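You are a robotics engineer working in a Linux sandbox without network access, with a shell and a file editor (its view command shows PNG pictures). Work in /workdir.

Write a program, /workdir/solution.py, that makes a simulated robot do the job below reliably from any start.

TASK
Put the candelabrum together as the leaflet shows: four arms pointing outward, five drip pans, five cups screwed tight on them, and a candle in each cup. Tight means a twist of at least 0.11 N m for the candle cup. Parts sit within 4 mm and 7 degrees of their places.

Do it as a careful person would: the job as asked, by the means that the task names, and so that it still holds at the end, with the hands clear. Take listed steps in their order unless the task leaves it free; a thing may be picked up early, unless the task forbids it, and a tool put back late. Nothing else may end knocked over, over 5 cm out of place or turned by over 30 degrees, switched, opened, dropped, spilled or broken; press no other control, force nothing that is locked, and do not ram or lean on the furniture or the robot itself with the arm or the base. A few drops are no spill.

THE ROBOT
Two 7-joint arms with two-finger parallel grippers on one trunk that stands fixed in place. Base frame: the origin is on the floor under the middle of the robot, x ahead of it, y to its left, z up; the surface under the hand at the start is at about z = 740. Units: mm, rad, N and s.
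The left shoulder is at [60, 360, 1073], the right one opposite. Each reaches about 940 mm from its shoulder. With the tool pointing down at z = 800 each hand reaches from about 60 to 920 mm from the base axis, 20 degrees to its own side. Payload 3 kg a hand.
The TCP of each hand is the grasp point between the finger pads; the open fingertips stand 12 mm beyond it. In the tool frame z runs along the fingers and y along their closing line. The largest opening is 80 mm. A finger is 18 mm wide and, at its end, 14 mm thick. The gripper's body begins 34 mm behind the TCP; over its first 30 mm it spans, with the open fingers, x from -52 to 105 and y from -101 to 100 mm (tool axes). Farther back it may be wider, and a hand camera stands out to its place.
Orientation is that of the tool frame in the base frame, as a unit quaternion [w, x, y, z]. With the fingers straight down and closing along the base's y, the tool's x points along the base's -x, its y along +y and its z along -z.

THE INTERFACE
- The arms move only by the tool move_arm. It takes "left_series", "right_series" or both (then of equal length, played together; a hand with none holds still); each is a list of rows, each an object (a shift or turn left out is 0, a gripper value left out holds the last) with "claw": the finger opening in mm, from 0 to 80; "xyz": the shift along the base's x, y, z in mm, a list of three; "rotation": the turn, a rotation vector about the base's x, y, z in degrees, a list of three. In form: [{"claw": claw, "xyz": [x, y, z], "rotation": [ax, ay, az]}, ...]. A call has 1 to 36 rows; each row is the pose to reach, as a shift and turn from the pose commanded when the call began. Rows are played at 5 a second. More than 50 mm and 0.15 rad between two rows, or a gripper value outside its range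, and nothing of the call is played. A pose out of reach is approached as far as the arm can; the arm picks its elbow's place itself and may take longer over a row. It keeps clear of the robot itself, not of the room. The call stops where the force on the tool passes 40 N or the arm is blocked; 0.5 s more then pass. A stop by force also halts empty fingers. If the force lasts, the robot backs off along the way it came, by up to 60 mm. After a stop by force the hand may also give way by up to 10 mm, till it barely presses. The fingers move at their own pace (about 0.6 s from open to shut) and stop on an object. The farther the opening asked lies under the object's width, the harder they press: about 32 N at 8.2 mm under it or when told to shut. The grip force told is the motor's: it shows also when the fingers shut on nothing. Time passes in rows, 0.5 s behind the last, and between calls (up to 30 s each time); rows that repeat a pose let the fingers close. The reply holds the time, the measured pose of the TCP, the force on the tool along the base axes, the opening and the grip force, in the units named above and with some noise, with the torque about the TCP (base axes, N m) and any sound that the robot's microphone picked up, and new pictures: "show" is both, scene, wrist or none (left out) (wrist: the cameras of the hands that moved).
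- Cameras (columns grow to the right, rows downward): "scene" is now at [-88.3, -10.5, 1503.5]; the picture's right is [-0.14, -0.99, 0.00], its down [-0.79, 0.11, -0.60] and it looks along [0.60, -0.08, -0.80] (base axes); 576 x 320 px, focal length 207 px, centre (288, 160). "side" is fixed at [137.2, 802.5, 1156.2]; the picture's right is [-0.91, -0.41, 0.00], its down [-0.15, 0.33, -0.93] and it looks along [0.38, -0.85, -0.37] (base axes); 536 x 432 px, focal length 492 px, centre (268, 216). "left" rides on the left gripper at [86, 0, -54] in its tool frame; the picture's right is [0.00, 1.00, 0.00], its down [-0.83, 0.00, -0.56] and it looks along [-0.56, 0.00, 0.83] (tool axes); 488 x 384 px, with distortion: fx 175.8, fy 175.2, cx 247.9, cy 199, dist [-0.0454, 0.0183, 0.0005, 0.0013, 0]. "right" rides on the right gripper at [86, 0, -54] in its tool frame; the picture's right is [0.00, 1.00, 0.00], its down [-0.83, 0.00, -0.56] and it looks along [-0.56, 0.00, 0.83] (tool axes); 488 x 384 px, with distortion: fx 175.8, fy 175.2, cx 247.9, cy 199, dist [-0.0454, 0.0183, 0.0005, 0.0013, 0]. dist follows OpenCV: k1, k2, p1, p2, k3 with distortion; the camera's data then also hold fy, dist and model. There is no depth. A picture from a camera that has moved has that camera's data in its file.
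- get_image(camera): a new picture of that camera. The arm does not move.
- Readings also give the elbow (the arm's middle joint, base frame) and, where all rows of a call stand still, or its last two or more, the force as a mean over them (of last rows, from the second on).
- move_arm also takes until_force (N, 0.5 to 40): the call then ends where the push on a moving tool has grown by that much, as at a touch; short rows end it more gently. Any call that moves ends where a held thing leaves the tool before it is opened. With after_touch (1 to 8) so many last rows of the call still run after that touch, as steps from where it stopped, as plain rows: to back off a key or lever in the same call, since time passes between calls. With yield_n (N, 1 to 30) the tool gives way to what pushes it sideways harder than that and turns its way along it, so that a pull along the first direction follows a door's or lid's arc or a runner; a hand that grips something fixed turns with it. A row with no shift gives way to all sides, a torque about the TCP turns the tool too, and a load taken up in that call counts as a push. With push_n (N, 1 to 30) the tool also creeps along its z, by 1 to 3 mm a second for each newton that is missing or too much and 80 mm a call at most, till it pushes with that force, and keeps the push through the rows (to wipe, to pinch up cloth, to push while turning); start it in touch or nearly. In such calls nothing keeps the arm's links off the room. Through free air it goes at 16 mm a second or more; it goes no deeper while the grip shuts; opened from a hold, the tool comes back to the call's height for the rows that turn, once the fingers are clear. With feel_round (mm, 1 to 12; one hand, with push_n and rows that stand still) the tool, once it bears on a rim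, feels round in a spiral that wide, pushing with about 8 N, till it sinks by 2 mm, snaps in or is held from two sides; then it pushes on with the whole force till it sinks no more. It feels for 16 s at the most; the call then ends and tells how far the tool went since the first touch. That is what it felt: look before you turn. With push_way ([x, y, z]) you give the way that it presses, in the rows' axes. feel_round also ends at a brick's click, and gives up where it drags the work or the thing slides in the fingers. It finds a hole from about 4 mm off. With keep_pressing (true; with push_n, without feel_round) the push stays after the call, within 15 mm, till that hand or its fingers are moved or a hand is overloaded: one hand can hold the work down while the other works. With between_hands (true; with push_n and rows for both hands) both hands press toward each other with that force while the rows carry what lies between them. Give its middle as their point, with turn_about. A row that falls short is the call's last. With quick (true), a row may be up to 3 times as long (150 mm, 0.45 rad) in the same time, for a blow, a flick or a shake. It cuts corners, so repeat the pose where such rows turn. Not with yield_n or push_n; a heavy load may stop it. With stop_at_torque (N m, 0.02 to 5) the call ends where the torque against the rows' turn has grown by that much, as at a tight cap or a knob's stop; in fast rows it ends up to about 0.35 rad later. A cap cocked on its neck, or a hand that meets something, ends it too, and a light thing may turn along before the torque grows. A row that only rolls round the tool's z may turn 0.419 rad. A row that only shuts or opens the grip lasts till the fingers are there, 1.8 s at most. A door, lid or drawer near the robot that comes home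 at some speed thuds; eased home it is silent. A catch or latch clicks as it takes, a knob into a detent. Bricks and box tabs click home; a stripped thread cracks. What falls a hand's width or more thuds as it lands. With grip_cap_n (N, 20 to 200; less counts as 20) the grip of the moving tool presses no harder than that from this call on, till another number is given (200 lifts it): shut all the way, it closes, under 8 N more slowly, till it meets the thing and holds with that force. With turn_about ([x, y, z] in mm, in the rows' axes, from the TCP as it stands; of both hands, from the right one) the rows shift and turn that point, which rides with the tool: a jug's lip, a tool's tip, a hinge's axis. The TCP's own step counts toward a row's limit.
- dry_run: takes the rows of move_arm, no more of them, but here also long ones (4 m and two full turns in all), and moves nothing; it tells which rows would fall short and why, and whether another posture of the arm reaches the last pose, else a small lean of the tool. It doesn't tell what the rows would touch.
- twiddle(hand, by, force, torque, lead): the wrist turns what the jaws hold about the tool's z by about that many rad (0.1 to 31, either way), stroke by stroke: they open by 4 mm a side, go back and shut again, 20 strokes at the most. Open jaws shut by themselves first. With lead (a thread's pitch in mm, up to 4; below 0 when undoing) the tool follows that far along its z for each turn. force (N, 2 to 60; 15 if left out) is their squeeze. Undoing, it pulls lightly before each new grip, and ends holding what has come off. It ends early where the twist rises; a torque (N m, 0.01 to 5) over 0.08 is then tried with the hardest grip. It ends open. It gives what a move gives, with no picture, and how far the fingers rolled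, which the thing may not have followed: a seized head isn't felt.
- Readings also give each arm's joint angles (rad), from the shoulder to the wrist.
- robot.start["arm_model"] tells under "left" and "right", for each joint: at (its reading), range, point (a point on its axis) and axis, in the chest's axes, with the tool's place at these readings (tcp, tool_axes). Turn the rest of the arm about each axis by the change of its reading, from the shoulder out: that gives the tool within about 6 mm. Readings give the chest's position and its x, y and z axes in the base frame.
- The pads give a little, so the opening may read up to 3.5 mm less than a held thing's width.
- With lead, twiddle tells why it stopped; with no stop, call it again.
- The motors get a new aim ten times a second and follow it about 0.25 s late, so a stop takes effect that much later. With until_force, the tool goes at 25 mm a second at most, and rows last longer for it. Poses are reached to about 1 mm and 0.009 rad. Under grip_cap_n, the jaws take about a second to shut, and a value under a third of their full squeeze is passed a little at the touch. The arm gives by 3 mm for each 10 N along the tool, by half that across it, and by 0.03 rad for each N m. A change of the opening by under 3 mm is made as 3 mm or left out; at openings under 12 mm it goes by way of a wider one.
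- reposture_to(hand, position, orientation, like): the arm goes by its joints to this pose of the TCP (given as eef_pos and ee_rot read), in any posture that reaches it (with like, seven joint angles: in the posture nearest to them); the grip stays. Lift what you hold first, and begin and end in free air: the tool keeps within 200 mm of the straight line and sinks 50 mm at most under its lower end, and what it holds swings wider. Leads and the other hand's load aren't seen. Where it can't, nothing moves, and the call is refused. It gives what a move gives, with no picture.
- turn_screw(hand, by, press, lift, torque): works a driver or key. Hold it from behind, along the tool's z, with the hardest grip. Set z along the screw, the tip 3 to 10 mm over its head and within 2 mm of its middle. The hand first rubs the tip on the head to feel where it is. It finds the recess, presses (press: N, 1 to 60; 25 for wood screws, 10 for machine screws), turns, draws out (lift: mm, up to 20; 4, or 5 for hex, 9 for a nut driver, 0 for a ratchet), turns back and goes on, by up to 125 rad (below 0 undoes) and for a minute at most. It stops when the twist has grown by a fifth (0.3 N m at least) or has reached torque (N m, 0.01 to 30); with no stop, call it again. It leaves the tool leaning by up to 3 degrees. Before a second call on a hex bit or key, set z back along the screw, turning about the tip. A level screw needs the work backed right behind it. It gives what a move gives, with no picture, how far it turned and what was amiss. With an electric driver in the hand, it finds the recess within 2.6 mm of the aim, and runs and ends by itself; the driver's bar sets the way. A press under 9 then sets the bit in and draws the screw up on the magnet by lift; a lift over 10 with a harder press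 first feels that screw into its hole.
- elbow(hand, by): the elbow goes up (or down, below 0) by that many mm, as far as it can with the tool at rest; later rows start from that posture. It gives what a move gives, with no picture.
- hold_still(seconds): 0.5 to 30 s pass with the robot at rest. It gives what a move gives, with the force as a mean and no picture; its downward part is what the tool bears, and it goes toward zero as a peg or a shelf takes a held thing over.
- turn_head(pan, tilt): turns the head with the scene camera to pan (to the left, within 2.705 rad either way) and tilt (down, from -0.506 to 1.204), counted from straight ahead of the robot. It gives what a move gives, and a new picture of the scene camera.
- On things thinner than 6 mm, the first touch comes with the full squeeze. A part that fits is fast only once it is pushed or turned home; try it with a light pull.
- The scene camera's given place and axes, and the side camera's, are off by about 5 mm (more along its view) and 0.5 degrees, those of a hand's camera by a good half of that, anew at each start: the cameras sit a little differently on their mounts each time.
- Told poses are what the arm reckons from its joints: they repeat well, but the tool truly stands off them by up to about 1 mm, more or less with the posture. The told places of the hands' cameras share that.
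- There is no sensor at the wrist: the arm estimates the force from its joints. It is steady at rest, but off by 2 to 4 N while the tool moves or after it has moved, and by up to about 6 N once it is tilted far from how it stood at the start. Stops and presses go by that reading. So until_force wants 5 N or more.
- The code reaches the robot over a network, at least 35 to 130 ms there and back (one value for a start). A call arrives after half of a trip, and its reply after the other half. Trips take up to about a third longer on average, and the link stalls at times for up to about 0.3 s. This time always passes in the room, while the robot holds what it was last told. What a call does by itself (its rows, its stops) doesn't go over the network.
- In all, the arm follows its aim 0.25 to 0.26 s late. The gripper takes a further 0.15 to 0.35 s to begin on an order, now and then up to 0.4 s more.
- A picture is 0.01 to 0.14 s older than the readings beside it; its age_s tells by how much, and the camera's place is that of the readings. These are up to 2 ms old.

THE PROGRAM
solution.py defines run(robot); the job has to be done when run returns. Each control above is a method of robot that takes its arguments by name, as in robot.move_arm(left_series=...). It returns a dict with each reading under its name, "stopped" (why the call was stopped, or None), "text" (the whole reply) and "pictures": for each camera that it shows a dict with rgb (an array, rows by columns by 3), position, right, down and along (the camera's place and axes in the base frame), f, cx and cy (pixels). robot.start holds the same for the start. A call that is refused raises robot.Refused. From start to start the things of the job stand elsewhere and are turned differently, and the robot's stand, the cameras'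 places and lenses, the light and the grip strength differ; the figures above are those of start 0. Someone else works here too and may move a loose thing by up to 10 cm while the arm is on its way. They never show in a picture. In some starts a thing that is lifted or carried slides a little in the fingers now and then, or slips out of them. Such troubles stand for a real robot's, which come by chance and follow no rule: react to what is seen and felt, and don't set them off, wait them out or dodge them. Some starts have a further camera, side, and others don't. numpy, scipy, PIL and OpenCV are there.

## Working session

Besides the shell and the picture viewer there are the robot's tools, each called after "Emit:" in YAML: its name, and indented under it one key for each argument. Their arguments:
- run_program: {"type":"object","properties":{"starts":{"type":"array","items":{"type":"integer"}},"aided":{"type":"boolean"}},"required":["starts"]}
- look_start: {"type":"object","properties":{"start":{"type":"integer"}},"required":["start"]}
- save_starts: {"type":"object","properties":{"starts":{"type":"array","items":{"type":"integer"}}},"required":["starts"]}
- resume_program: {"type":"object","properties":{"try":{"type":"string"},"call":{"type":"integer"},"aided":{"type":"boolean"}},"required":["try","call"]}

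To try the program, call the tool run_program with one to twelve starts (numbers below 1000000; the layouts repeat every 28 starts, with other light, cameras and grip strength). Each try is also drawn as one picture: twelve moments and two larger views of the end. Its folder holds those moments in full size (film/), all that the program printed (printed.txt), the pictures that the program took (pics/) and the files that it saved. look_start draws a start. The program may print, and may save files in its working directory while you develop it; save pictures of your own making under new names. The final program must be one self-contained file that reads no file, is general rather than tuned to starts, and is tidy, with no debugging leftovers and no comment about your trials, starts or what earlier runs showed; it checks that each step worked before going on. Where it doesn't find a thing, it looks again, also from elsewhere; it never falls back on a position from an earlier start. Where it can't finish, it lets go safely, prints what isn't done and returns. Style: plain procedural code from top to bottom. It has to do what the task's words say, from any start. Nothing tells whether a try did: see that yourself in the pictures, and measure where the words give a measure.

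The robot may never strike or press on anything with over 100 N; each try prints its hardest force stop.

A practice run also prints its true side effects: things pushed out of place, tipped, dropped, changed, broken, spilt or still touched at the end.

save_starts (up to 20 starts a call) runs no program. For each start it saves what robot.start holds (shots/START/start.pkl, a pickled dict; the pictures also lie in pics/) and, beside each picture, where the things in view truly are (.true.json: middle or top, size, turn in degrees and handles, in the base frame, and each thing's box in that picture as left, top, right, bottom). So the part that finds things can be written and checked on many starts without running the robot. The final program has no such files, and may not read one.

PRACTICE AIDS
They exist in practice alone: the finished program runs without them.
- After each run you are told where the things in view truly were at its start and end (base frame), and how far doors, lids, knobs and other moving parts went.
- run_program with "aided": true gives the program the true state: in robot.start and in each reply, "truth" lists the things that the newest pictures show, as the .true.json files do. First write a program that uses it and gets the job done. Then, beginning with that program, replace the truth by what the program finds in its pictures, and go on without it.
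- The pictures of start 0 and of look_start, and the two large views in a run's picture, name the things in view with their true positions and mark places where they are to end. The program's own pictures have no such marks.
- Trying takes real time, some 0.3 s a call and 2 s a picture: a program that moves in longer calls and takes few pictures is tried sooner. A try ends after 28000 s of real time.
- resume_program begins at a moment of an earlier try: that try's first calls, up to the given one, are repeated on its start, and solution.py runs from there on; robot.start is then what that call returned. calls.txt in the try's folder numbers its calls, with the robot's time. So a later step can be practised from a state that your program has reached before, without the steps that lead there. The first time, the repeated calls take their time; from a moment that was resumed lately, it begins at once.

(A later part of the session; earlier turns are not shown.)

```bash
cd /workdir && cat src/g_see.py; cat dev/tail.py; cat dev/lg.sh dev/tr.sh
```

```text
# ---------------------------------------------------------------- keeping track of the things

ORDER = ("arm", "pan", "cup", "candle")
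COUNT = {"arm": 4, "pan": 5, "cup": 5, "candle": 5}
BEARER = {"arm": "foot", "pan": "arm", "cup": "pan", "candle": "cup"}
CENTRE = 4      # places 0 to 3 are those on the arms


def loose(job, kinds=ORDER):
    return [thing for thing in job["things"] if thing["kind"] in kinds and "place" not in thing]


def mounted(job, kind, place):
    return next((thing for thing in job["things"] if (thing["kind"], thing.get("place")) == (kind, place)), None)


def among(thing, things):
    return any(other is thing for other in things)


def forget(job, thing):
    job["things"] = [other for other in job["things"] if other is not thing]


def lose_sight(job, thing):
    forget(job, thing)
    job["last seen"].append(middle(thing))


def neighbours(job, thing):
    return [other for other in job["things"] if other is not thing and length(middle(other) - middle(thing)) < 170]


def open_places(job, kind):
    """The places that this kind may go to next. The middle candle comes last, as it would be in the hand's way."""
    places = [place for place in range(COUNT[kind]) if not mounted(job, kind, place)]
    return [place for place in places if (kind, place) != ("candle", CENTRE)] or places


def bearer(job, kind, place):
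    return mounted(job, BEARER[kind], place) or job["foot"]


def seat_offset(kind, place):
    """Where a part sits on the one that bears it."""
    return {"arm": turn(z=90 * place) @ shift(SOCKET_OUT, 0, BLOCK_TOP - PEG_LENGTH) @ turn(y=DROOP),
            "pan": shift(*(FOOT_SEAT if place == CENTRE else ARM_SEAT)),
            "cup": shift(z=PAN_FLOOR), "candle": shift(z=CUP_FLOOR)}[kind]


def seat(job, kind, place):
    pose = bearer(job, kind, place)["pose"] @ seat_offset(kind, place)
    return shift(*pose[:3, 3]) @ turn(z=heading(pose[:, 0]))


def finished(job, kinds):
    """The parts of the first kinds, where the leaflet has them."""
    parts = []
    for place in range(5):
        pose = job["foot"]["pose"]
        for kind in kinds[place == CENTRE:]:
            pose = pose @ seat_offset(kind, place)
            parts.append({"kind": kind, "pose": pose, "place": place})
    return parts


def true_place(job, kind, place):
    return next(part["pose"] for part in finished(job, ORDER) if (part["kind"], part["place"]) == (kind, place))


def missing(job):
    counts = {kind: COUNT[kind] - sum(thing["kind"] == kind for thing in job["things"]) for kind in ORDER}
    return {kind: count for kind, count in counts.items() if count > 0}


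def colour_seen(view, thing, others):
    """How much of a thing the view could show, and how much of that has the thing's colour."""
    points = apply(thing["pose"], SHAPES[thing["kind"]]["core"][::4])
    pixels = project(view, points)[0]
    seen = in_picture(view, pixels) & ~hidden(view, points, [view["fingers"], *map(body, others)])
    column, row = np.round(pixels[seen]).astype(int).T
    return seen.mean(), view[COLOURS[thing["kind"]]][row, column].sum() / max(seen.sum(), 1)


def refresh(job, views, things):
    """Measures these loose things anew where the views show them, and forgets those that are gone."""
    for thing in things:
        others = neighbours(job, thing)
        if max(colour_seen(view, thing, others)[0] for view in views) > 0.7:
            anew = settle(views, thing["kind"], thing["pose"], others)
            if anew["met"] < 0.45 and believable(anew) and len(views) > 1:
                centre = middle(anew)[:2]
                better = find(views, {thing["kind"]: 1}, others, centre - 50, centre + 50, any_way_up=True)
                log('   doubtful', th(anew), [th(t) for t in better])  #D
                anew = max([anew] + [other for other in better if rating(other) > rating(anew) + 0.08], key=rating)
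            log('   refresh', th(anew), 'by', (anew['pose'] - thing['pose'])[:3, 3], '' if believable(anew) else 'GONE', te(anew['kind'], anew['pose']))  #D
            if believable(anew):
                thing.update(anew)
            else:
                lose_sight(job, thing)


def find_missing(job, views, **stretch):
    found = find(views, missing(job), job["things"], **stretch)
    for thing in found: log('   found', th(thing))  #D
    job["things"] += found


def scan_table(job):
    """Views of the whole table from both hands; each scan takes them from other places."""
    views = []
    for hand, ys in (("left", (40, 330)), ("right", (-230, -520))):
        park(job, HANDS[hand == "left"])
        for x, y, tilt in ((520, ys[0], -30), (700, ys[0], -10), (700, ys[1], -10), (520, ys[1], -30)):
            dx, dy, yaw = job["random"].uniform(-50, 50, 3) * (job["scans"] > 0)
            pose = within_reach(job, hand, shift(x + dx, y + dy, TABLE + 300) @ down(yaw, tilt))
            views.append(look(job, hand, route(job, hand, pose), claw=80))
    job["scans"] += 1
    return views


def views_round(job, hand, point, stands, back=0):
    """Views of a point from these (roll, tilt, height over the table) stands, made higher where things are near."""
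    views, points = [], obstacles(job)
    for rolled, tilt, height in stands:
        pose = shift(point[0], point[1], TABLE + height)
        rolled = SIDE[hand] * (rolled - 45) + 4 * job["whim"] * job["random"].uniform(-1, 1)
        pose = pose @ down(azimuth(job, hand, pose) + rolled, tilt) @ shift(back)
        while effort(job, hand, within_reach(job, hand, pose), 80, points) > 7 and pose[2, 3] < TABLE + 300:
            pose = raised(pose, 20)
        views.append(look_from(job, hand, pose, claw=80))
    return views


def calibrate(job, hand):
    """Learns how this hand's camera sits on its mount, from views all round the foot."""
    foot, job["cameras"][hand]["error"] = job["foot"], np.eye(4)
    views = views_round(job, hand, foot["pose"][:3, 3], [
        (125, -15, 175), (45, -10, 280), (40, 12, 180), (-45, -20, 175), (-125, -15, 175), (-120, -15, 280)])
    for _ in range(2):
        foot["pose"], met = fit(views, "foot", foot["pose"], [3, 3, 0, 0, 0, 3], mount=(2.5, 0.3))
    log('cal', hand, ps(foot['pose']), met, job['cameras'][hand]['error'][:3, 3], turn_between(np.eye(4), job['cameras'][hand]['error']))  #D
    if met < 0.45:
        raise RuntimeError("the foot isn't where it seemed to be")
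    return views


def survey(job):
    """Finds the foot, the leaflet and the parts, and calibrates the cameras on the way."""
    views = scan_table(job)
    job["things"] = find(views, {"foot": 1}, [])
    if not job["things"]:
        raise RuntimeError("the foot wasn't found")
    job["foot"] = job["things"][0]
    centre = job["foot"]["pose"][:2, 3]
    behind = {"low": centre + (100, -200), "high": centre + (420, 200)}
    job["things"] += find(views, {"leaflet": 1}, [job["foot"]], **behind)
    views += calibrate(job, "right")[1::4] + calibrate(job, "left")[1::4]
    job["things"] = [job["foot"]] + find(views, {"leaflet": 1}, [job["foot"]], **behind)
    job["wood"] = wood_points(views)
    log([th(t) for t in job['things']], len(job['wood']))  #D
    find_missing(job, views)
    job["off table"] = off_table_points(views, job["things"])
    job["surveyed"] = True


def search(job):
    """Looks for the missing parts: where one was last seen, else all over the table."""
    if job["last seen"]:
        point = np.maximum(job["last seen"].pop(), (350, -700, 0))
        hand = HANDS[int(point[1] < 0)]
        views = views_round(job, hand, point, [(rolled, -15, 200) for rolled in (110, 0, -110)])
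        stretch = {"low": point[:2] - 220, "high": point[:2] + 220}
    else:
        views, stretch = scan_table(job), {}
    find_missing(job, views, any_way_up=True, **stretch)
    if not missing(job):
        job["last seen"].clear()


def shift_mounted(job, thing, pose):
    """Gives the foot, or a part on it, a new pose; what is joined to it moves along."""
    change = pose @ inverse(thing["pose"])
    for part in job["things"]:
        joined = "place" in part and (thing is job["foot"] or part["place"] == thing["place"] and part["kind"] != "arm")
        if joined or part is thing:
            part["pose"] = change @ part["pose"]


def measure_mounted(job, views, thing):
    """Measures the foot or a part on it anew.
    Returns how far it stands over its place: infinite if it isn't there, not a number if the place is out of sight."""
    kind, others = thing["kind"], neighbours(job, thing)
    if job["load"]:
        others.append({"kind": job["load"]["thing"]["kind"], "pose": views[-1]["tool"] @ job["load"]["held"]})
    sideways, spin = {"foot": (2, 1), "arm": (1.5, 2.5)}.get(kind, (3, 0))
    slack = kind == "cup" and thing["place"] not in job["tight"]
    usual, rare = ([sideways, sideways, height, 0, 0, spin] for height in (2 if slack else 0.3, 4))
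    pose, met = wary_fit(views, kind, thing["pose"], usual, rare, others, shift(*thing["pose"][:3, 3]))
    shown, coloured = np.transpose([colour_seen(view, {"kind": kind, "pose": pose}, others) for view in views])
    log('   mounted', kind, thing.get('place'), ps(pose), 'met %.2f shown %.2f col %.2f' % (met, shown.max(), shown @ coloured / max(shown.sum(), 1e-9)), 'by', (pose - thing['pose'])[:3, 3], te(kind, pose))  #D
    if shown.max() < 0.15:
        return np.nan
    if met < 0.33 or shown @ coloured <= 0.55 * shown.sum():
        return np.inf
    proud = pose[2, 3] - thing["pose"][2, 3]
    shift_mounted(job, thing, raised(pose, -proud))
    return proud


def check_mounted(job, views, part, supposed=False):
    """Forgets a part that isn't at its place; one that stands too high there counts as loose again."""
    proud = measure_mounted(job, views, part)
    covered = any(mounted(job, kind, part["place"]) for kind in ORDER[ORDER.index(part["kind"]) + 1:])
    if proud == np.inf or supposed and np.isnan(proud):
        forget(job, part)
    elif proud > 3 + THREAD * (part["kind"] == "cup") and not covered:
        log('   PROUD', part['kind'], part['place'], proud)  #D
        del part["place"]
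        part["pose"] = raised(part["pose"], proud)


def review(job):
    """Looks at the candelabrum from all round and sets right what is known of it."""
    foot, lacking = job["foot"], missing(job)
    centre = foot["pose"][:3, 3]
    views = views_round(job, HANDS[int(centre[1] < 0)], centre, [(rolled, 0, 200) for rolled in (120, 0, -120)], 60)
    if measure_mounted(job, views, foot) > 4:
        found = find(views, {"foot": 1}, [], centre[:2] - 160, centre[:2] + 160)
        if not found:
            raise RuntimeError("the foot wasn't found again")
        quarters = round((heading(foot["pose"][:, 0]) - heading(found[0]["pose"][:, 0])) / 90)
        shift_mounted(job, foot, found[0]["pose"] @ turn(z=90 * quarters))
    for kind in ORDER:
        for part in filter(None, [mounted(job, kind, place) for place in range(COUNT[kind])]):
            check_mounted(job, views, part)
        for place in range(COUNT[kind]):
            borne = bearer(job, kind, place)["kind"] == BEARER[kind] or (kind, place) == ("pan", CENTRE)
            if borne and kind in missing(job) and not mounted(job, kind, place):
                pose = bearer(job, kind, place)["pose"] @ seat_offset(kind, place)
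                job["things"].append({"kind": kind, "pose": pose, "place": place})
                check_mounted(job, views, job["things"][-1], supposed=True)
    if sum(missing(job).values()) > sum(lacking.values()):
        log('   LOST', missing(job))  #D
        job["last seen"].append(centre)



import pickle, time
np.set_printoptions(precision=2, suppress=True, linewidth=200)
DEV = {'n': 0, 't': 0.0, 'job': None, 'truth': []}
def ps(T):
    return '(%.1f %.1f %.1f yaw %.1f sl %.1f)' % (*T[:3, 3], heading(T[:, 0]), slant(T))
def pt(T):
    y = heading(T[:3, 1]) - 90; z = (turn(z=-y) @ T)[:3, 2]
    return '(%.1f %.1f %.1f yaw %.0f tilt %.0f lean %.0f)' % (*T[:3, 3], wrap(y), np.degrees(np.arctan2(z[0], -z[2])), np.degrees(np.arcsin(T[2, 1])))
def th(t):
    return '%s%s m%.2f c%.2f' % (t['kind'], ps(t['pose']), t.get('met', -1), t.get('match', -1))
def log(*a):
    print('[%d %.0f]' % (DEV['n'], DEV['t']), *a, file=open('log.txt', 'a'))
def checkpoint(job):
    pickle.dump({k: v for k, v in job.items() if k not in ('robot', 'now', 'views')}, open('job%03d.pkl' % DEV['n'], 'wb'))
class Proxy:
    def __init__(s, robot): s.r = robot; s.start = robot.start; s.Refused = robot.Refused
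    def __getattr__(s, name):
        def call(**kw):
            DEV['n'] += 1
            r = getattr(s.r, name)(**kw)
            DEV['t'] = r.get('time_s', DEV['t'])
            if r.get('stopped') and 'as much as was asked' not in r['stopped']: log('   STOP', name, r['stopped'])
            snd = [l for l in r['text'].split('\n') if any(w in l for w in ('sound', 'heard', 'thud', 'click', 'crack'))]
            if snd: log('   SOUND', snd)
            if r.get('pictures'):
                pickle.dump(r, open('v%03d.pkl' % DEV['n'], 'wb')); DEV['truth'] = r.get('truth', [])
            return r
        return call
CEN = {'arm': (46, 0, 23), 'pan': (0, 0, 6), 'cup': (0, 0, 16), 'candle': (0, 0, 45)}
def te(kind, T):
    L = [t for t in DEV['truth'] if t['name'].endswith(kind)]
    if not L: return ''
    c = apply(T, CEN[kind]); e = c - min(L, key=lambda t: length(c - t['centre']))['centre']
    return 'ERR %s' % e.round(1) if length(e) < 25 else ''
_fit = fit
def fit(views, kind, pose, spread, others=(), frame=None, mount=(0, 0)):
    r = _fit(views, kind, pose, spread, others, frame, mount)
    if len(views) == 1:
        import sys
        pickle.dump((DEV['n'], sys._getframe(1).f_code.co_name, kind, pose, spread, [(next(k for k in SHAPES if SHAPES[k] is s), T) for s, T in others], frame, r), open('fits.pkl', 'ab'))
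    return r
_run = run
def run(robot):
    t = time.process_time()
    try: _run(Proxy(robot))
    finally: log('END cpu %.0f' % (time.process_time() - t))
#!/bin/bash
# lg.sh RUN from to : log lines between two calls
awk -v a=${2:-0} -v b=${3:-99999} '{n=substr($1,2)+0; if(n>=a&&n<=b)print substr($0,1,'${W:-170}')}' /workdir/runs/$1/log.txt
#!/bin/bash
# tr.sh RUNGLOB : the notable events
for d in /workdir/runs/$1; do echo "== $(basename $d) $(tail -n1 $d/log.txt) $(head -c 150 $d/printed.txt | head -n1)"; grep -E "${G:-TROUBLE|DROP|FETCH|no plan|LOST|PROUD|fetched}" $d/log.txt | cut -c1-${W:-130}; done
```

```bash
cd /workdir && cat src/c_vision.py src/d_find.py
```

```text
# ---------------------------------------------------------------- pictures

def ramp(values, low, high):
    return np.clip((values - low) / (high - low), 0, 1)


def make_view(picture, tool, gap, camera):
    """An undistorted hand picture, with maps of what is table, brass, wood and pale in it.

    `camera` holds what has been learnt about this camera: the table's tint and its mount's error."""
    lens = np.array([[picture["f"], 0, picture["cx"]], [0, picture.get("fy", picture["f"]), picture["cy"]], [0, 0, 1]])
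    size = picture["rgb"].shape[1::-1]
    maps = cv2.initUndistortRectifyMap(lens, np.array(picture.get("dist", np.zeros(5))), None, lens, size, cv2.CV_32F)
    rgb = cv2.remap(picture["rgb"].astype(np.float32), *maps, cv2.INTER_CUBIC, borderMode=cv2.BORDER_REPLICATE)
    light = cv2.GaussianBlur((np.maximum(rgb, 0) / 255) ** 2.2, (0, 0), 0.5)
    rgb = np.maximum(cv2.GaussianBlur(rgb, (0, 0), 0.6), 0)
    tint = -np.diff(np.log(rgb + 6), axis=2)
    if "tint" not in camera:
        lit = tint[rgb[..., 1] > 40]
        camera["tint"] = np.median(lit[lit[:, 0] < np.percentile(lit[:, 0], 5) + 0.12], axis=0)
    red, yellow = np.moveaxis(tint - camera["tint"], 2, 0)
    other = ramp(red + 0.4 * np.maximum(yellow, 0), 0.1, 0.2)
    brass = ramp(yellow - 0.6 * np.clip(red, 0.2, 0.7), 0.0, 0.16)
    wood = (1 - brass) * ramp(red + yellow, 0.55, 0.7)
    told = np.eye(4)
    told[:3] = np.column_stack([picture[name] for name in ("right", "down", "along", "position")])
    return {"rgb": rgb, "lens": lens, "size": size, "told": told, "camera": camera, "tool": tool,
            "fingers": (fingers_shape(gap), tool), "table": 1 - other, "brass": brass, "wood": wood,
            "pale": other * (1 - brass - wood), "paper": other, "light": light}


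def camera_pose(view):
    return view["told"] @ view["camera"]["error"]


def project(view, points):
    """Pixels and depths of points given in the base frame."""
    seen = apply(inverse(camera_pose(view)), points)
    depth = np.maximum(seen[..., 2], 5.0)
    return seen[..., :2] / depth[..., None] * np.diag(view["lens"])[:2] + view["lens"][:2, 2], depth


def in_picture(view, pixels, margin=4):
    return ((pixels > margin) & (pixels < np.array(view["size"]) - 1 - margin)).all(-1)


def silhouette(view, bodies):
    """The mask that these (shape, pose) pairs cover in the picture."""
    mask = np.zeros(view["size"][::-1], np.uint8)
    for shape, pose in bodies:
        for rings in shape["pieces"]:
            pixels, depth = project(view, apply(pose, rings))
            pixels = np.round(8 * pixels).astype(np.int32)
            for i in range(len(rings) - 1):
                if depth[i:i + 2].max() > 10:
                    cv2.fillConvexPoly(mask, cv2.convexHull(pixels[i:i + 2].reshape(-1, 2)), 1, shift=3)
    return mask


def grown(mask, pixels):
    return cv2.dilate(mask, cv2.getStructuringElement(cv2.MORPH_ELLIPSE, (2 * pixels + 1,) * 2))


def hidden(view, points, bodies):
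    """Which of the points lie behind one of the bodies."""
    eye = camera_pose(view)[:3, 3]
    rays = (points - eye).astype(np.float32)
    slack = (1 - 0.8 / length(rays))[:, None]
    behind = np.zeros(len(points), bool)
    for shape, pose in bodies:
        a, b, c = np.moveaxis(apply(pose, shape["triangles"]) - eye, 1, 0)
        normal = np.cross(b - a, c - a)
        offset = (normal * a).sum(1)
        front = offset < -1e-6
        a, b, c, normal, offset = (v[front].astype(np.float32) for v in (a, b, c, normal, offset))
        hit = slack * (rays @ normal.T) < offset
        for one, two in ((a, b), (b, c), (c, a)):
            hit &= rays @ np.cross(one, two - one).T <= 0
        behind |= hit.any(1)
    return behind


def visible_edges(view, shape, pose, others):
    """Points on the outline and the sharp edges that this view shows, with picture normals and weights."""
    towards = unit(apply(inverse(pose), camera_pose(view)[:3, 3]) - shape["points"])
    facing = (shape["faces"] * towards[:, None]).sum(2) > 0
    keep = np.flatnonzero((facing[:, 0] != facing[:, 1]) | (shape["sharp"] & facing.any(1)))
    points = apply(pose, shape["points"][keep])
    pixels, depth = project(view, points)
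    along = project(view, points + 0.1 * shape["tangents"][keep] @ pose[:3, :3].T)[0] - pixels
    weight = np.minimum(10 * length(along) * shape["lengths"][keep], 3.0)
    good = in_picture(view, pixels) & (depth > 20) & ~hidden(view, points, [(shape, pose), view["fingers"], *others])
    return points[good], unit(along[good])[:, ::-1] * (1, -1), weight[good]


def small_move(change):
    return shift(*change[:3]) @ turn(*change[3:])


def edge_evidence(views, shape, pose, frame, others, offsets):
    """For each visible edge point: the picture's edge strength at these offsets across it, its weight,
    and how far it moves for a small move of the thing (in `frame`) or of the camera on its mount."""
    strengths, weights, slopes = [np.zeros((0, len(offsets)))], [np.zeros(0)], [np.zeros((0, 12))]
    for view in views:
        points, across, weight = visible_edges(view, shape, pose, others)
        if not len(points):
            continue
        pixels = project(view, points)[0]
        lines = [(pixels[:, None] + (offsets[:, None] + side) * across[:, None]).astype(np.float32)
                 for side in (-0.6, 0.6)]
        before, after = (cv2.remap(view["light"], line, None, cv2.INTER_CUBIC, borderMode=cv2.BORDER_REPLICATE)
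                         for line in lines)
        moves = [axes @ small_move(sign * 0.1 * step) @ inverse(axes)
                 for axes, sign in ((frame, 1), (camera_pose(view), -1)) for step in np.eye(6)]
        slopes.append(np.column_stack([10 * ((project(view, apply(move, points))[0] - pixels) * across).sum(1)
                                       for move in moves]))
        step = after - before
        step = cv2.GaussianBlur(length(step - 0.6 * step.mean(2, keepdims=True)), (5, 1), 1.2)
        peak = (step > np.roll(step, 1, 1)) & (step >= np.roll(step, -1, 1))
        peak[:, [0, -1]] = False
        contrast = step / (length(after + before) + 0.06)
        strengths.append(peak * contrast ** 2 / (contrast ** 2 + 0.025 ** 2))
        weights.append(weight)
    return np.vstack(strengths), np.concatenate(weights), np.vstack(slopes)


def best_jump(peaks, weight, offsets, slope, start, count):
    """The change, in units of the doubt, that lays the most edge points on picture edges; from so many guesses."""
    trial = np.random.default_rng(0).normal(size=(count, len(start))) * np.linspace(0, 1.5, count)[:, None]
    squares = (slope[:, :, None] * slope[:, None]).reshape(len(slope), -1)
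    for tolerance in (2.5, 1.7, 1.2, 1.0, 0.8, 0.7, 0.6, 0.6)[3 * (count == 1):]:
        bell = np.exp(-0.5 * ((offsets[:, None] - offsets) / tolerance) ** 2) + 1e-12
        at = np.arange(len(peaks)), np.searchsorted(offsets[:-1] + 0.125, trial @ slope.T)
        mass = (peaks @ bell)[at] + 1e-9
        trust = weight * np.minimum(mass, 1)
        best = np.argmax(trust.sum(1) - 0.5 * ((start + trial) ** 2).sum(1))
        pull = (trust * (peaks * offsets @ bell)[at] / mass) @ slope - start
        stiffness = (trust @ squares).reshape(count, len(start), -1) + np.eye(len(start))
        trial = np.linalg.solve(stiffness, pull[..., None])[..., 0]
    return trial[best], trust[best].sum() / weight.sum()


def fit(views, kind, pose, spread, others=(), frame=None, mount=(0, 0)):
    """Moves a thing's pose till its edges lie on the edges in the pictures.

    `spread` is the doubt in its shift and turn along the axes of `frame` (its own if left out).
    With `mount`, the doubt in the camera's shift and turn, that camera's error is corrected too.
    Returns the pose and the share of the visible edges that were met."""
    frame = pose if frame is None else frame
    doubt = np.r_[spread, np.repeat(mount, 3)].astype(float)
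    free = doubt > 0
    camera = views[0]["camera"]
    first, error = pose, camera["error"]
    state, change = np.zeros(free.sum()), np.zeros(12)
    for reach, count in ((26, 120), (10, 40), (3, 1)):
        offsets = np.arange(-reach, reach + 0.01, 0.25)
        peaks, weight, slope = edge_evidence(views, SHAPES[kind], pose, pose @ inverse(first) @ frame, others, offsets)
        if weight.sum() < 15:
            return first, 0.0
        step, met = best_jump(peaks, weight, offsets, slope[:, free] * doubt[free], state, count)
        state += step
        change[free] = state * doubt[free]
        pose = frame @ small_move(change[:6]) @ inverse(frame) @ first
        camera["error"] = error @ small_move(change[6:])
    return pose, met


def wary_fit(views, kind, pose, usual, rare, others, frame):
    """Fits with the usual doubt and with the large one of a rare case, which has to do clearly better to count."""
    near, far = (fit(views, kind, pose, spread, list(map(body, others)), frame) for spread in (usual, rare))
    return far if far[1] > near[1] + 0.05 else near


# ---------------------------------------------------------------- finding things on the table

def body(thing):
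    return SHAPES[thing["kind"]], thing["pose"]


def cloud(thing):
    return apply(thing["pose"], SHAPES[thing["kind"]]["cloud"])


def middle(thing):
    points = cloud(thing)
    return (points.min(0) + points.max(0)) / 2


def table_grid(low, high, step):
    x, y = np.meshgrid(np.arange(low[0], high[0], step), np.arange(low[1], high[1], step))
    return np.c_[x.ravel(), y.ravel(), np.full(x.size, TABLE)]


def colour_maps(views, colour, known):
    """Each view's map of a colour, not a number where the hand or a known thing covers it."""
    return [np.where(grown(silhouette(view, [view["fingers"], *map(body, known)]), 2), np.nan, view[colour])
            for view in views]


def colour_at(views, maps, points):
    """The mean and the least value that the maps show at these points; near views count more."""
    total, weights, least = np.zeros(points.shape[:-1]), np.zeros(points.shape[:-1]), np.full(points.shape[:-1], np.nan)
    for view, values in zip(views, maps):
        pixels = project(view, points)[0]
        inside = in_picture(view, pixels)
        pixels = np.where(inside[..., None], pixels + 0.5, 0).astype(int)
        value = np.where(inside, values[pixels[..., 1], pixels[..., 0]], np.nan)
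        weight = np.isfinite(value) / ((points - view["told"][:3, 3]) ** 2).sum(-1)
        total, weights, least = total + weight * np.nan_to_num(value), weights + weight, np.fmin(least, value)
    return np.where(weights > 0, total / np.maximum(weights, 1e-12), 0.3), np.nan_to_num(least, nan=0.3)


def thinned(points, count):
    """So many of the points, spread out evenly."""
    chosen, gap = [0], length(points - points[0])
    while len(chosen) < count:
        chosen.append(gap.argmax())
        gap = np.minimum(gap, length(points - points[chosen[-1]]))
    return points[chosen]


def probe_points(kind, rest):
    """Points inside a thing that rests in this way, and points close beside it."""
    if kind == "leaflet":
        inner = [(0.58 * z + 6, y, z) for z in (3, 30, 80) for y in np.linspace(-202, 202, 7)]
        outer = [(-8, y, 0) for y in np.linspace(-202, 202, 7)] + [(x, y, 0) for x in (5, 15, 30) for y in (-218, 218)]
        return np.array(inner), np.array(outer)
    skin, core = apply(rest, SHAPES[kind]["cloud"]), apply(rest, SHAPES[kind]["core"])
    around = table_grid(skin.min(0) - 12, skin.max(0) + 12, 1.5)[:, :2]
    gap = cKDTree(skin[:, :2]).query(around)[0]
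    beyond = length(around) > 20 if kind == "pan" else length(around) > 62 if kind == "foot" else True
    around = around[(gap > 6) & (gap < 8) & beyond & (length(around) > 8)]
    nearest = cKDTree(skin[:, :2]).query(around, 4)[1]
    return thinned(core, 30), thinned(np.c_[around, skin[nearest, 2].mean(1)], 24)


def candidates(views, maps, kind, rest, spots, count):
    """Rough poses, among these spots, at which the colours agree with such a thing."""
    inner, outer = probe_points(kind, rest)
    yaws = range(0, 360, 8) if kind == "arm" else range(0, 360, 15) if abs(rest[2, 2]) < 0.5 else [0]
    yaws = {"foot": range(0, 90, 10), "leaflet": range(-45, 46, 3)}.get(kind, yaws)
    anchor = inner[np.argsort(length(inner[:, :2]))[:3]] if len(yaws) > 1 else inner[:6]
    spots = spots[colour_at(views, maps, spots[:, None] + anchor)[0].mean(1) > 0.3]
    if not len(spots):
        return []
    scores = np.zeros((len(yaws), len(spots)))
    for score, yaw in zip(scores, yaws):
        likely = colour_at(views, maps, spots[:, None] + apply(turn(z=yaw), inner[:5]))[0].mean(1) > 0.35
        places = spots[likely, None]
        score[likely] = (colour_at(views, maps, places + apply(turn(z=yaw), inner))[0].mean(1)
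                         - colour_at(views, maps, places + apply(turn(z=yaw), outer))[1].mean(1))
    poses = []
    while len(poses) < count and scores.max() > 0.35:
        i, j = np.unravel_index(scores.argmax(), scores.shape)
        poses.append(shift(*spots[j]) @ turn(z=yaws[i]) @ rest)
        scores[np.ix_(abs(wrap(np.array(yaws) - yaws[i])) < 50, length(spots - spots[j]) < 25)] = 0
    return poses


def tumbled(views, maps, kind, spots, count):
    """Poses of a part that may lie anyhow, as against the foot: random ones, bred till the colours agree."""
    random, skin = np.random.default_rng(0), SHAPES[kind]["cloud"]
    centre = skin.mean(0)
    around = random.uniform(skin.min(0) - 6, skin.max(0) + 6, (8000, 3))
    around = around[abs(cKDTree(skin).query(around)[0] - 4.5) < 1]
    around = around[length(around[:, :2]) > {"pan": 24, "cup": 11, "candle": 8}.get(kind, 0)]
    probes = np.vstack([thinned(0.6 * skin + 0.4 * SHAPES[kind]["core"], 40), thinned(around, 60)]) - centre
    maps = [np.nan_to_num(values, nan=0.45) for values in maps]
    space = [layer[colour_at(views, maps, layer)[0] > 0.7] for layer in (spots + z * UP for z in range(5, 140, 6))]
    space, poses = np.vstack(space), []
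    while len(poses) < count and len(space) > 4:
        turns = Rotation.from_quat(random.normal(size=(3000, 4)))
        places = random.choice(space, 3000) - turns.apply(random.choice(probes[:40], 3000))
        for spread in (1, 1, 1, 0.8, 0.6, 0.4, 0.3, 0.2, 0.1, 0):
            points = places[:, None] + probes @ turns.inv().as_matrix()
            mean, least = colour_at(views, maps, points)
            scores = ((mean + least) / 2 - (points[..., 2] < TABLE))[:, :40].mean(1) - least[:, 40:].mean(1)
            parents = np.repeat(np.argsort(-scores)[:50], 16)
            noise = spread * random.random((800, 2)).repeat(3, 1) ** 2 * random.normal(size=(800, 6))
            turns, places = Rotation.from_rotvec(noise[:, :3]) * turns[parents], places[parents] + 10 * noise[:, 3:]
        poses.append(shift(*places[0]) @ turn(*turns[0].as_rotvec(degrees=True)) @ shift(*-centre))
        if len(poses) % 3 == 0:
            space = space[length(space - places[0]) > 50]
    return poses


def nearest_views(views, kind, pose, count=3):
    """The views that show this thing largest and least cut off."""
    points = apply(pose, SHAPES[kind]["cloud"][::12])
    worth = []
    for view in views:
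        seen = in_picture(view, project(view, points)[0]) & ~hidden(view, points, [view["fingers"]])
        worth.append(seen.mean() ** 3 / length(points.mean(0) - view["told"][:3, 3]))
    return [views[i] for i in np.argsort(worth)[::-1][:count]]


def colour_match(views, kind, pose, others):
    """How well this thing's colour fills its outline and stays within it: 1 at best."""
    fill, spill = [np.zeros(0)], [np.zeros(1)]
    for view in views:
        mask = silhouette(view, [(SHAPES[kind], pose)])
        free = grown(silhouette(view, [view["fingers"], *others]), 1) == 0
        band = int(np.clip(1200 / length(pose[:3, 3] - view["told"][:3, 3]), 3, 9))
        fill.append(view[COLOURS[kind]][(mask > 0) & free])
        spill.append(view[COLOURS[kind]][(grown(mask, band + 1) > grown(mask, 1)) & free])
    fill = np.concatenate(fill)
    return fill.mean() - np.concatenate(spill).mean() if len(fill) > 25 else 0.0


def settle(views, kind, pose, known):
    """A thing that rests on the table or, perhaps askew, on something low; its pose fitted to the pictures and rated."""
    views, centre = nearest_views(views, kind, pose), shift(*middle({"kind": kind, "pose": pose}))
    lying, bodies = abs(pose[2, 2]) < 0.5, list(map(body, known))
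    spin = 8 if kind == "foot" or lying else 3 if kind in ("arm", "leaflet") else 0
    usual, rare = [3, 3, 1, 2, 2, spin] if lying else [3, 3, 0.3, 0, 0, spin], [4, 4, 4, 3, 3, spin]
    if kind in ("foot", "leaflet"):
        usual, rare = [3, 3, 0, 0, 0, spin], [6, 6, 0, 0, 0, spin]
    if kind == "candle" and not lying:
        bodies.append((SHAPES["rack"], pose))
    best, met = fit(views, kind, pose, usual, bodies, centre)
    guesses = [(pose, rare, 0.05)]
    if kind == "arm" and met < 0.42 or kind == "candle" and lying:
        guesses.append((centre @ turn(z=180) @ inverse(centre) @ pose, [4, 4, 1, 2, 2, 8], 0.03))
    if met < 0.42 and kind in ORDER and colour_match(views, kind, best, bodies) > 0.45:
        guesses += [(centre @ shift(z=6) @ turn(x, y) @ inverse(centre) @ pose, [4, 4, 4, 7, 7, spin], 0.08)
                    for x, y in ((0, 0), (16, 0), (-16, 0), (0, 16), (0, -16))]
    for guess, spread, margin in guesses:
        other, its_met = fit(views, kind, guess, spread, bodies, centre)
        if its_met > met + margin and apply(other, SHAPES[kind]["cloud"])[:, 2].min() > TABLE - 2.5:
            best, met = other, its_met
    return {"kind": kind, "pose": best, "met": met, "match": colour_match(views, kind, best, bodies)}


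def settle_anyhow(views, kind, pose, known):
    """The same for a part whose turn is only roughly known; it may also lie end for end."""
    views, bodies, centre = nearest_views(views, kind, pose), list(map(body, known)), SHAPES[kind]["cloud"].mean(0)
    fits = []
    for guess in (pose, pose @ shift(*centre) @ turn(y=180) @ shift(*-centre)):
        for spread in (12, 6):
            guess, met = fit(views, kind, guess, [4, 4, 4] + [spread] * 3, bodies, shift(*apply(guess, centre)))
        points = apply(guess, SHAPES[kind]["cloud"])
        borne = points[:, 2].min() < TABLE + 30 or any(cKDTree(cloud(other)).query(points)[0].min() < 5 for other in known)
        sound = met > 0.38 and borne and points[:, 2].min() > TABLE - 4
        fits.append({"kind": kind, "pose": guess, "met": sound * (met - 0.04),
                     "match": sound * colour_match(views, kind, guess, bodies)})
    return max(fits, key=rating)


def rating(thing):
    return thing["met"] + thing["match"]


def overlap(one, two):
    if "leaflet" in (one["kind"], two["kind"]):
        leaflet, thing = (one, two) if one["kind"] == "leaflet" else (two, one)
        x, y, _ = apply(inverse(leaflet["pose"]), middle(thing))
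        return x > 0 and abs(y) < 215
    small, large = sorted((cloud(one), cloud(two)), key=len)
    return (cKDTree(large).query(small)[0] < 6).mean() > 0.25


def find(views, wanted, known, low=(230, -820), high=(1010, 620), any_way_up=False):
    """The best things of the wanted kinds (kind: how many) in a stretch of the table, beside the known ones."""
    rated = []
    for kind, count in wanted.items():
        maps = colour_maps(views, COLOURS[kind], known)
        spots = table_grid(low, high, 8 if kind in ("foot", "leaflet") else 4)
        guesses = [(settle, pose) for rest in RESTS[kind] if any_way_up or slant(rest) < 5
                   for pose in candidates(views, maps, kind, rest, spots, 2 * count + 2)]
        if any_way_up:
            guesses += [(settle_anyhow, pose) for pose in tumbled(views, maps, kind, spots[::3], 3 * count + 6)]
        for refine, pose in guesses:
            near = [other for other in known if length(middle(other) - pose[:3, 3]) < 220]
            rated.append(refine(views, kind, pose, near))
    found = []
    for thing in sorted(rated, key=rating, reverse=True):
        room = sum(other["kind"] == thing["kind"] for other in found) < wanted[thing["kind"]]
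        if room and believable(thing) and not any(overlap(thing, other) for other in known + found):
            found.append(thing)
    return found


def believable(thing):
    return thing["match"] > 0.45 and thing["met"] > 0.25 or thing["match"] > 0.15 and thing["met"] > 0.65


def off_table_points(views, known):
    """Points at the table's height where no bare table is seen: beyond its edges, or under something unknown."""
    grid = table_grid((230, -600), (900, 600), 10)
    return grid[colour_at(views, colour_maps(views, "table", known), grid)[0] < 0.25]


def wood_points(views):
    """Points that may lie in the wooden jig and rack."""
    grid = table_grid((230, -820), (1010, 620), 6)
    points = np.vstack([grid + height * UP for height in (5, 16, 26)])
    return points[colour_at(views, colour_maps(views, "wood", []), points)[0] > 0.7]
```

```bash
cd /workdir && W=150 dev/tr.sh 020_start20; W=150 G="TROUBLE|DROP|FETCH|OTHER|PLAN cup" dev/tr.sh 020_start3
```

```text
== 020_start20 [946 3372] END cpu 578 The candelabrum is put together.
[52 176] TROUBLE the part isn't in the fingers
[77 265] DROP carry cup (612.6 104.6 826.7 yaw -45 tilt 0 lean 0)
[80 270] TROUBLE the part isn't in the fingers
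[137 427] DROP lift arm
[141 434] TROUBLE the part isn't in the fingers
[208 620] DROP carry pan (518.4 80.5 868.6 yaw -55 tilt -12 lean -0)
[211 626] TROUBLE the part isn't in the fingers
[269 774] TROUBLE the pan isn't where it was
[307 891] TROUBLE the hand met something on its way down to the pan
[326 968] TROUBLE the hand met something on its way down to the pan
[345 1041] TROUBLE the hand met something on its way down to the pan
[359 1101] PLAN pan(517.8 82.0 745.9 yaw -0.0 sl 0.4) m0.82 c0.98 left (516.4 82.1 757.8 yaw -27 tilt 18 lean 0) -> FETCH 80 True [[0.0, 0.0, 24.0], [
[374 1178] TROUBLE the hand met something on its way down to the pan
[394 1255] TROUBLE the hand met something on its way down to the pan
[413 1327] TROUBLE the hand met something on its way down to the pan
[427 1389] PLAN pan(518.0 81.3 745.2 yaw -0.0 sl 1.6) m0.81 c0.98 left (511.9 71.8 762.0 yaw -41 tilt -1 lean 7) -> FETCH 80 True [[0.0, 0.0, 19.0], [
[442 1464] TROUBLE the hand met something on its way down to the pan
[461 1538] TROUBLE the hand met something on its way down to the pan
[478 1603] TROUBLE the hand met something on its way down to the pan
[493 1671] PLAN pan(517.8 81.4 745.7 yaw -0.0 sl 1.8) m0.81 c0.98 left (514.1 84.6 757.8 yaw -134 tilt 7 lean 1) -> FETCH 80 True [[0.0, 0.0, 25.0], [
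[517 1756] DROP carry pan (525.7 9.3 915.1 yaw 128 tilt -12 lean 0)
[520 1761] TROUBLE the part isn't in the fingers
[551 1866] TROUBLE the pan doesn't sit in its place
[557 1892]    LOST {'pan': 1}
[565 1933] no plan pan(508.6 -259.7 739.9 yaw 0.0 sl 0.0) m0.67 c0.94
[572 1955] DROP lift pan
[576 1961] TROUBLE the part isn't in the fingers
[589 2024] no plan pan(508.6 -259.7 739.9 yaw 0.0 sl 0.0) m0.67 c0.94
[609 2083] no plan pan(508.6 -259.7 739.9 yaw 0.0 sl 0.0) m0.67 c0.94
[610 2083] PLAN pan(508.6 -259.7 739.9 yaw 0.0 sl 0.0) m0.67 c0.94 right (484.5 -273.6 760.2 yaw -69 tilt -29 lean 4) -> FETCH 27 False [[-33.0, -56.0
[613 2113]    fetched 27.4 short by [-0.03 -0.09  0.03]
[650 2216] DROP carry cup (478.5 50.4 876.1 yaw -58 tilt -0 lean 0)
[653 2222] TROUBLE the part isn't in the fingers
[825 3056] DROP lift candle
[829 3063] TROUBLE the part isn't in the fingers
[916 3265] TROUBLE the part isn't in the fingers
== 020_start3 [931 3205] END cpu 582 The candelabrum is put together.
[58 189] DROP carry pan (438.9 44.9 825.0 yaw -54 tilt -12 lean -0)
[61 195] TROUBLE the part isn't in the fingers
[78 267] TROUBLE there is no room for this grip on the pan
[89 308] DROP lift pan
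[93 315] TROUBLE the part isn't in the fingers
[105 370] TROUBLE there is no room for this grip on the pan
[112 422] PLAN pan(436.9 -1.5 754.7 yaw -34.8 sl 166.7) m0.44 c0.97 left (439.6 12.1 757.1 yaw -105 tilt -5 lean 1) -> FETCH 56 True [[0.0, 0.0, 25.0]
[195 661] DROP lift arm
[199 669] TROUBLE the part isn't in the fingers
[309 946] DROP lift pan
[313 953] TROUBLE the part isn't in the fingers
[379 1117] PLAN cup(662.6 -271.7 739.8 yaw 0.0 sl 0.0) m0.78 c0.98 right (662.6 -271.7 765.8 yaw 0 tilt 0 lean 0) -> 0 (572.4 -22.8 862.3 yaw 45 tilt 
[406 1271] PLAN cup(578.4 -280.9 740.1 yaw 0.0 sl 0.0) m0.80 c0.97 right (578.4 -280.9 766.1 yaw 90 tilt 0 lean 0) -> 1 (418.1 -22.3 862.3 yaw 125 til
[417 1294]    OTHER STUD -2.6220982729679463
[438 1419] PLAN cup(617.7 -360.4 739.2 yaw 0.0 sl 0.0) m0.72 c0.97 right (617.7 -360.4 765.2 yaw 15 tilt 0 lean 0) -> 3 (571.9 -177.1 862.3 yaw 110 ti
[446 1439] DROP carry cup (563.6 -153.6 897.3 yaw 110 tilt 0 lean -0)
[449 1445] TROUBLE the part isn't in the fingers
[459 1484] PLAN cup(640.9 -39.4 751.7 yaw 33.3 sl 84.6) m0.62 c0.90 right (657.7 -23.5 759.2 yaw 42 tilt -12 lean -6) -> 2 (421.5 -179.8 860.0 yaw 140
[464 1512] DROP lift cup
[468 1519] TROUBLE the part isn't in the fingers
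[477 1558] PLAN cup(638.5 -40.7 751.8 yaw 46.0 sl 85.0) m0.61 c0.91 right (652.2 -28.2 760.1 yaw 46 tilt -8 lean 4) -> FETCH 74 True [[0.0, 0.0, 18.0]
[491 1620] PLAN cup(597.9 78.0 751.5 yaw 15.3 sl 84.0) m0.68 c0.94 right (619.0 83.7 757.8 yaw 15 tilt 0 lean 0) -> 3 (573.5 -181.8 858.7 yaw 114 tilt
[500 1645] TROUBLE the place for the cup isn't where it was
[514 1688] PLAN cup(619.2 68.7 752.4 yaw 103.2 sl 84.4) m0.68 c0.94 right (613.7 89.9 758.5 yaw 105 tilt 0 lean 0) -> 3 (573.7 -181.8 858.7 yaw 115 ti
[519 1704] DROP lift cup
[523 1711] TROUBLE the part isn't in the fingers
[539 1773] PLAN cup(620.0 66.4 752.1 yaw 106.5 sl 85.4) m0.59 c0.90 right (614.7 87.6 757.9 yaw 104 tilt 0 lean 0) -> 3 (574.7 -180.7 858.6 yaw 134 ti
[548 1797] TROUBLE the place for the cup isn't where it was
[563 1842] PLAN cup(619.3 68.6 751.9 yaw 98.1 sl 84.1) m0.70 c0.94 right (613.5 89.7 758.2 yaw 105 tilt 0 lean 0) -> 3 (574.7 -181.0 858.7 yaw 135 til
[571 1867] DROP carry cup (564.2 -131.8 960.2 yaw 131 tilt 74 lean 0)
[574 1873] TROUBLE the part isn't in the fingers
[587 1940] PLAN cup(636.4 -217.8 751.3 yaw 131.7 sl 85.1) m0.57 c0.93 right (625.9 -206.0 758.6 yaw 129 tilt 27 lean 0) -> FETCH 60 True [[0.0, 0.0, 2
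[599 1999] PLAN cup(652.2 -350.2 751.5 yaw 131.2 sl 83.5) m0.58 c0.91 right (638.5 -333.1 758.0 yaw -51 tilt 0 lean 0) -> 3 (574.7 -180.6 858.8 yaw -4
[626 2153] PLAN cup(388.1 -375.5 740.3 yaw 0.0 sl 0.0) m0.83 c0.89 right (388.1 -375.5 766.3 yaw -60 tilt 0 lean 0) -> 1 (418.1 -22.0 862.3 yaw 95 til
[653 2309] PLAN cup(411.8 -582.5 739.9 yaw 0.0 sl 0.0) m0.74 c0.75 right (411.8 -582.5 765.9 yaw 75 tilt 0 lean 0) -> 2 (417.2 -175.9 862.3 yaw 40 til
[661 2328] DROP carry cup (436.4 -159.8 897.2 yaw 40 tilt -0 lean -0)
[664 2334] TROUBLE the part isn't in the fingers
[673 2372] PLAN cup(465.2 -226.2 752.0 yaw 63.9 sl 85.8) m0.53 c0.91 right (469.3 -219.1 764.8 yaw -81 tilt -42 lean 6) -> FETCH 68 True [[0.0, 0.0, 2
[687 2440] PLAN cup(445.0 -299.8 752.5 yaw 165.9 sl 88.3) m0.57 c0.89 right (435.4 -294.4 758.6 yaw -46 tilt -37 lean 0) -> FETCH 80 True [[0.0, 0.0, 
[701 2495] PLAN cup(448.3 -295.7 749.9 yaw 141.5 sl 81.7) m0.59 c0.96 right (433.0 -280.2 757.6 yaw 134 tilt 0 lean -6) -> 2 (417.2 -181.4 859.0 yaw 9
[707 2512] DROP lift cup
[711 2520] TROUBLE the part isn't in the fingers
[724 2575] PLAN cup(438.7 -308.5 751.3 yaw 136.6 sl 83.9) m0.57 c0.92 left (422.1 -294.2 757.7 yaw -41 tilt 0 lean 0) -> 2 (412.8 -178.4 858.7 yaw -15
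[732 2595] DROP carry cup (408.9 -255.8 877.9 yaw -75 tilt -26 lean 0)
[735 2601] TROUBLE the part isn't in the fingers
[749 2648] PLAN cup(415.3 -281.5 751.2 yaw 104.3 sl 85.0) m0.65 c0.91 right (408.3 -260.7 761.1 yaw 104 tilt 0 lean -12) -> 2 (416.8 -184.8 859.0 yaw 
[757 2674] DROP carry cup (414.8 -171.0 960.0 yaw 93 tilt 76 lean -2)
[760 2680] TROUBLE the part isn't in the fingers
[774 2754] PLAN cup(416.3 36.3 740.0 yaw 0.0 sl 0.0) m0.67 c0.70 left (416.3 38.3 765.4 yaw -90 tilt 30 lean 0) -> None (614.0 86.6 765.5 yaw -60 tilt
[792 2790] PLAN cup(615.5 84.0 740.2 yaw 30.1 sl 0.3) m0.73 c0.95 right (615.3 84.0 766.2 yaw 30 tilt 0 lean 0) -> 2 (416.7 -176.0 862.3 yaw 45 tilt -
[879 3057] DROP lift candle
[883 3064] TROUBLE the part isn't in the fingers
```

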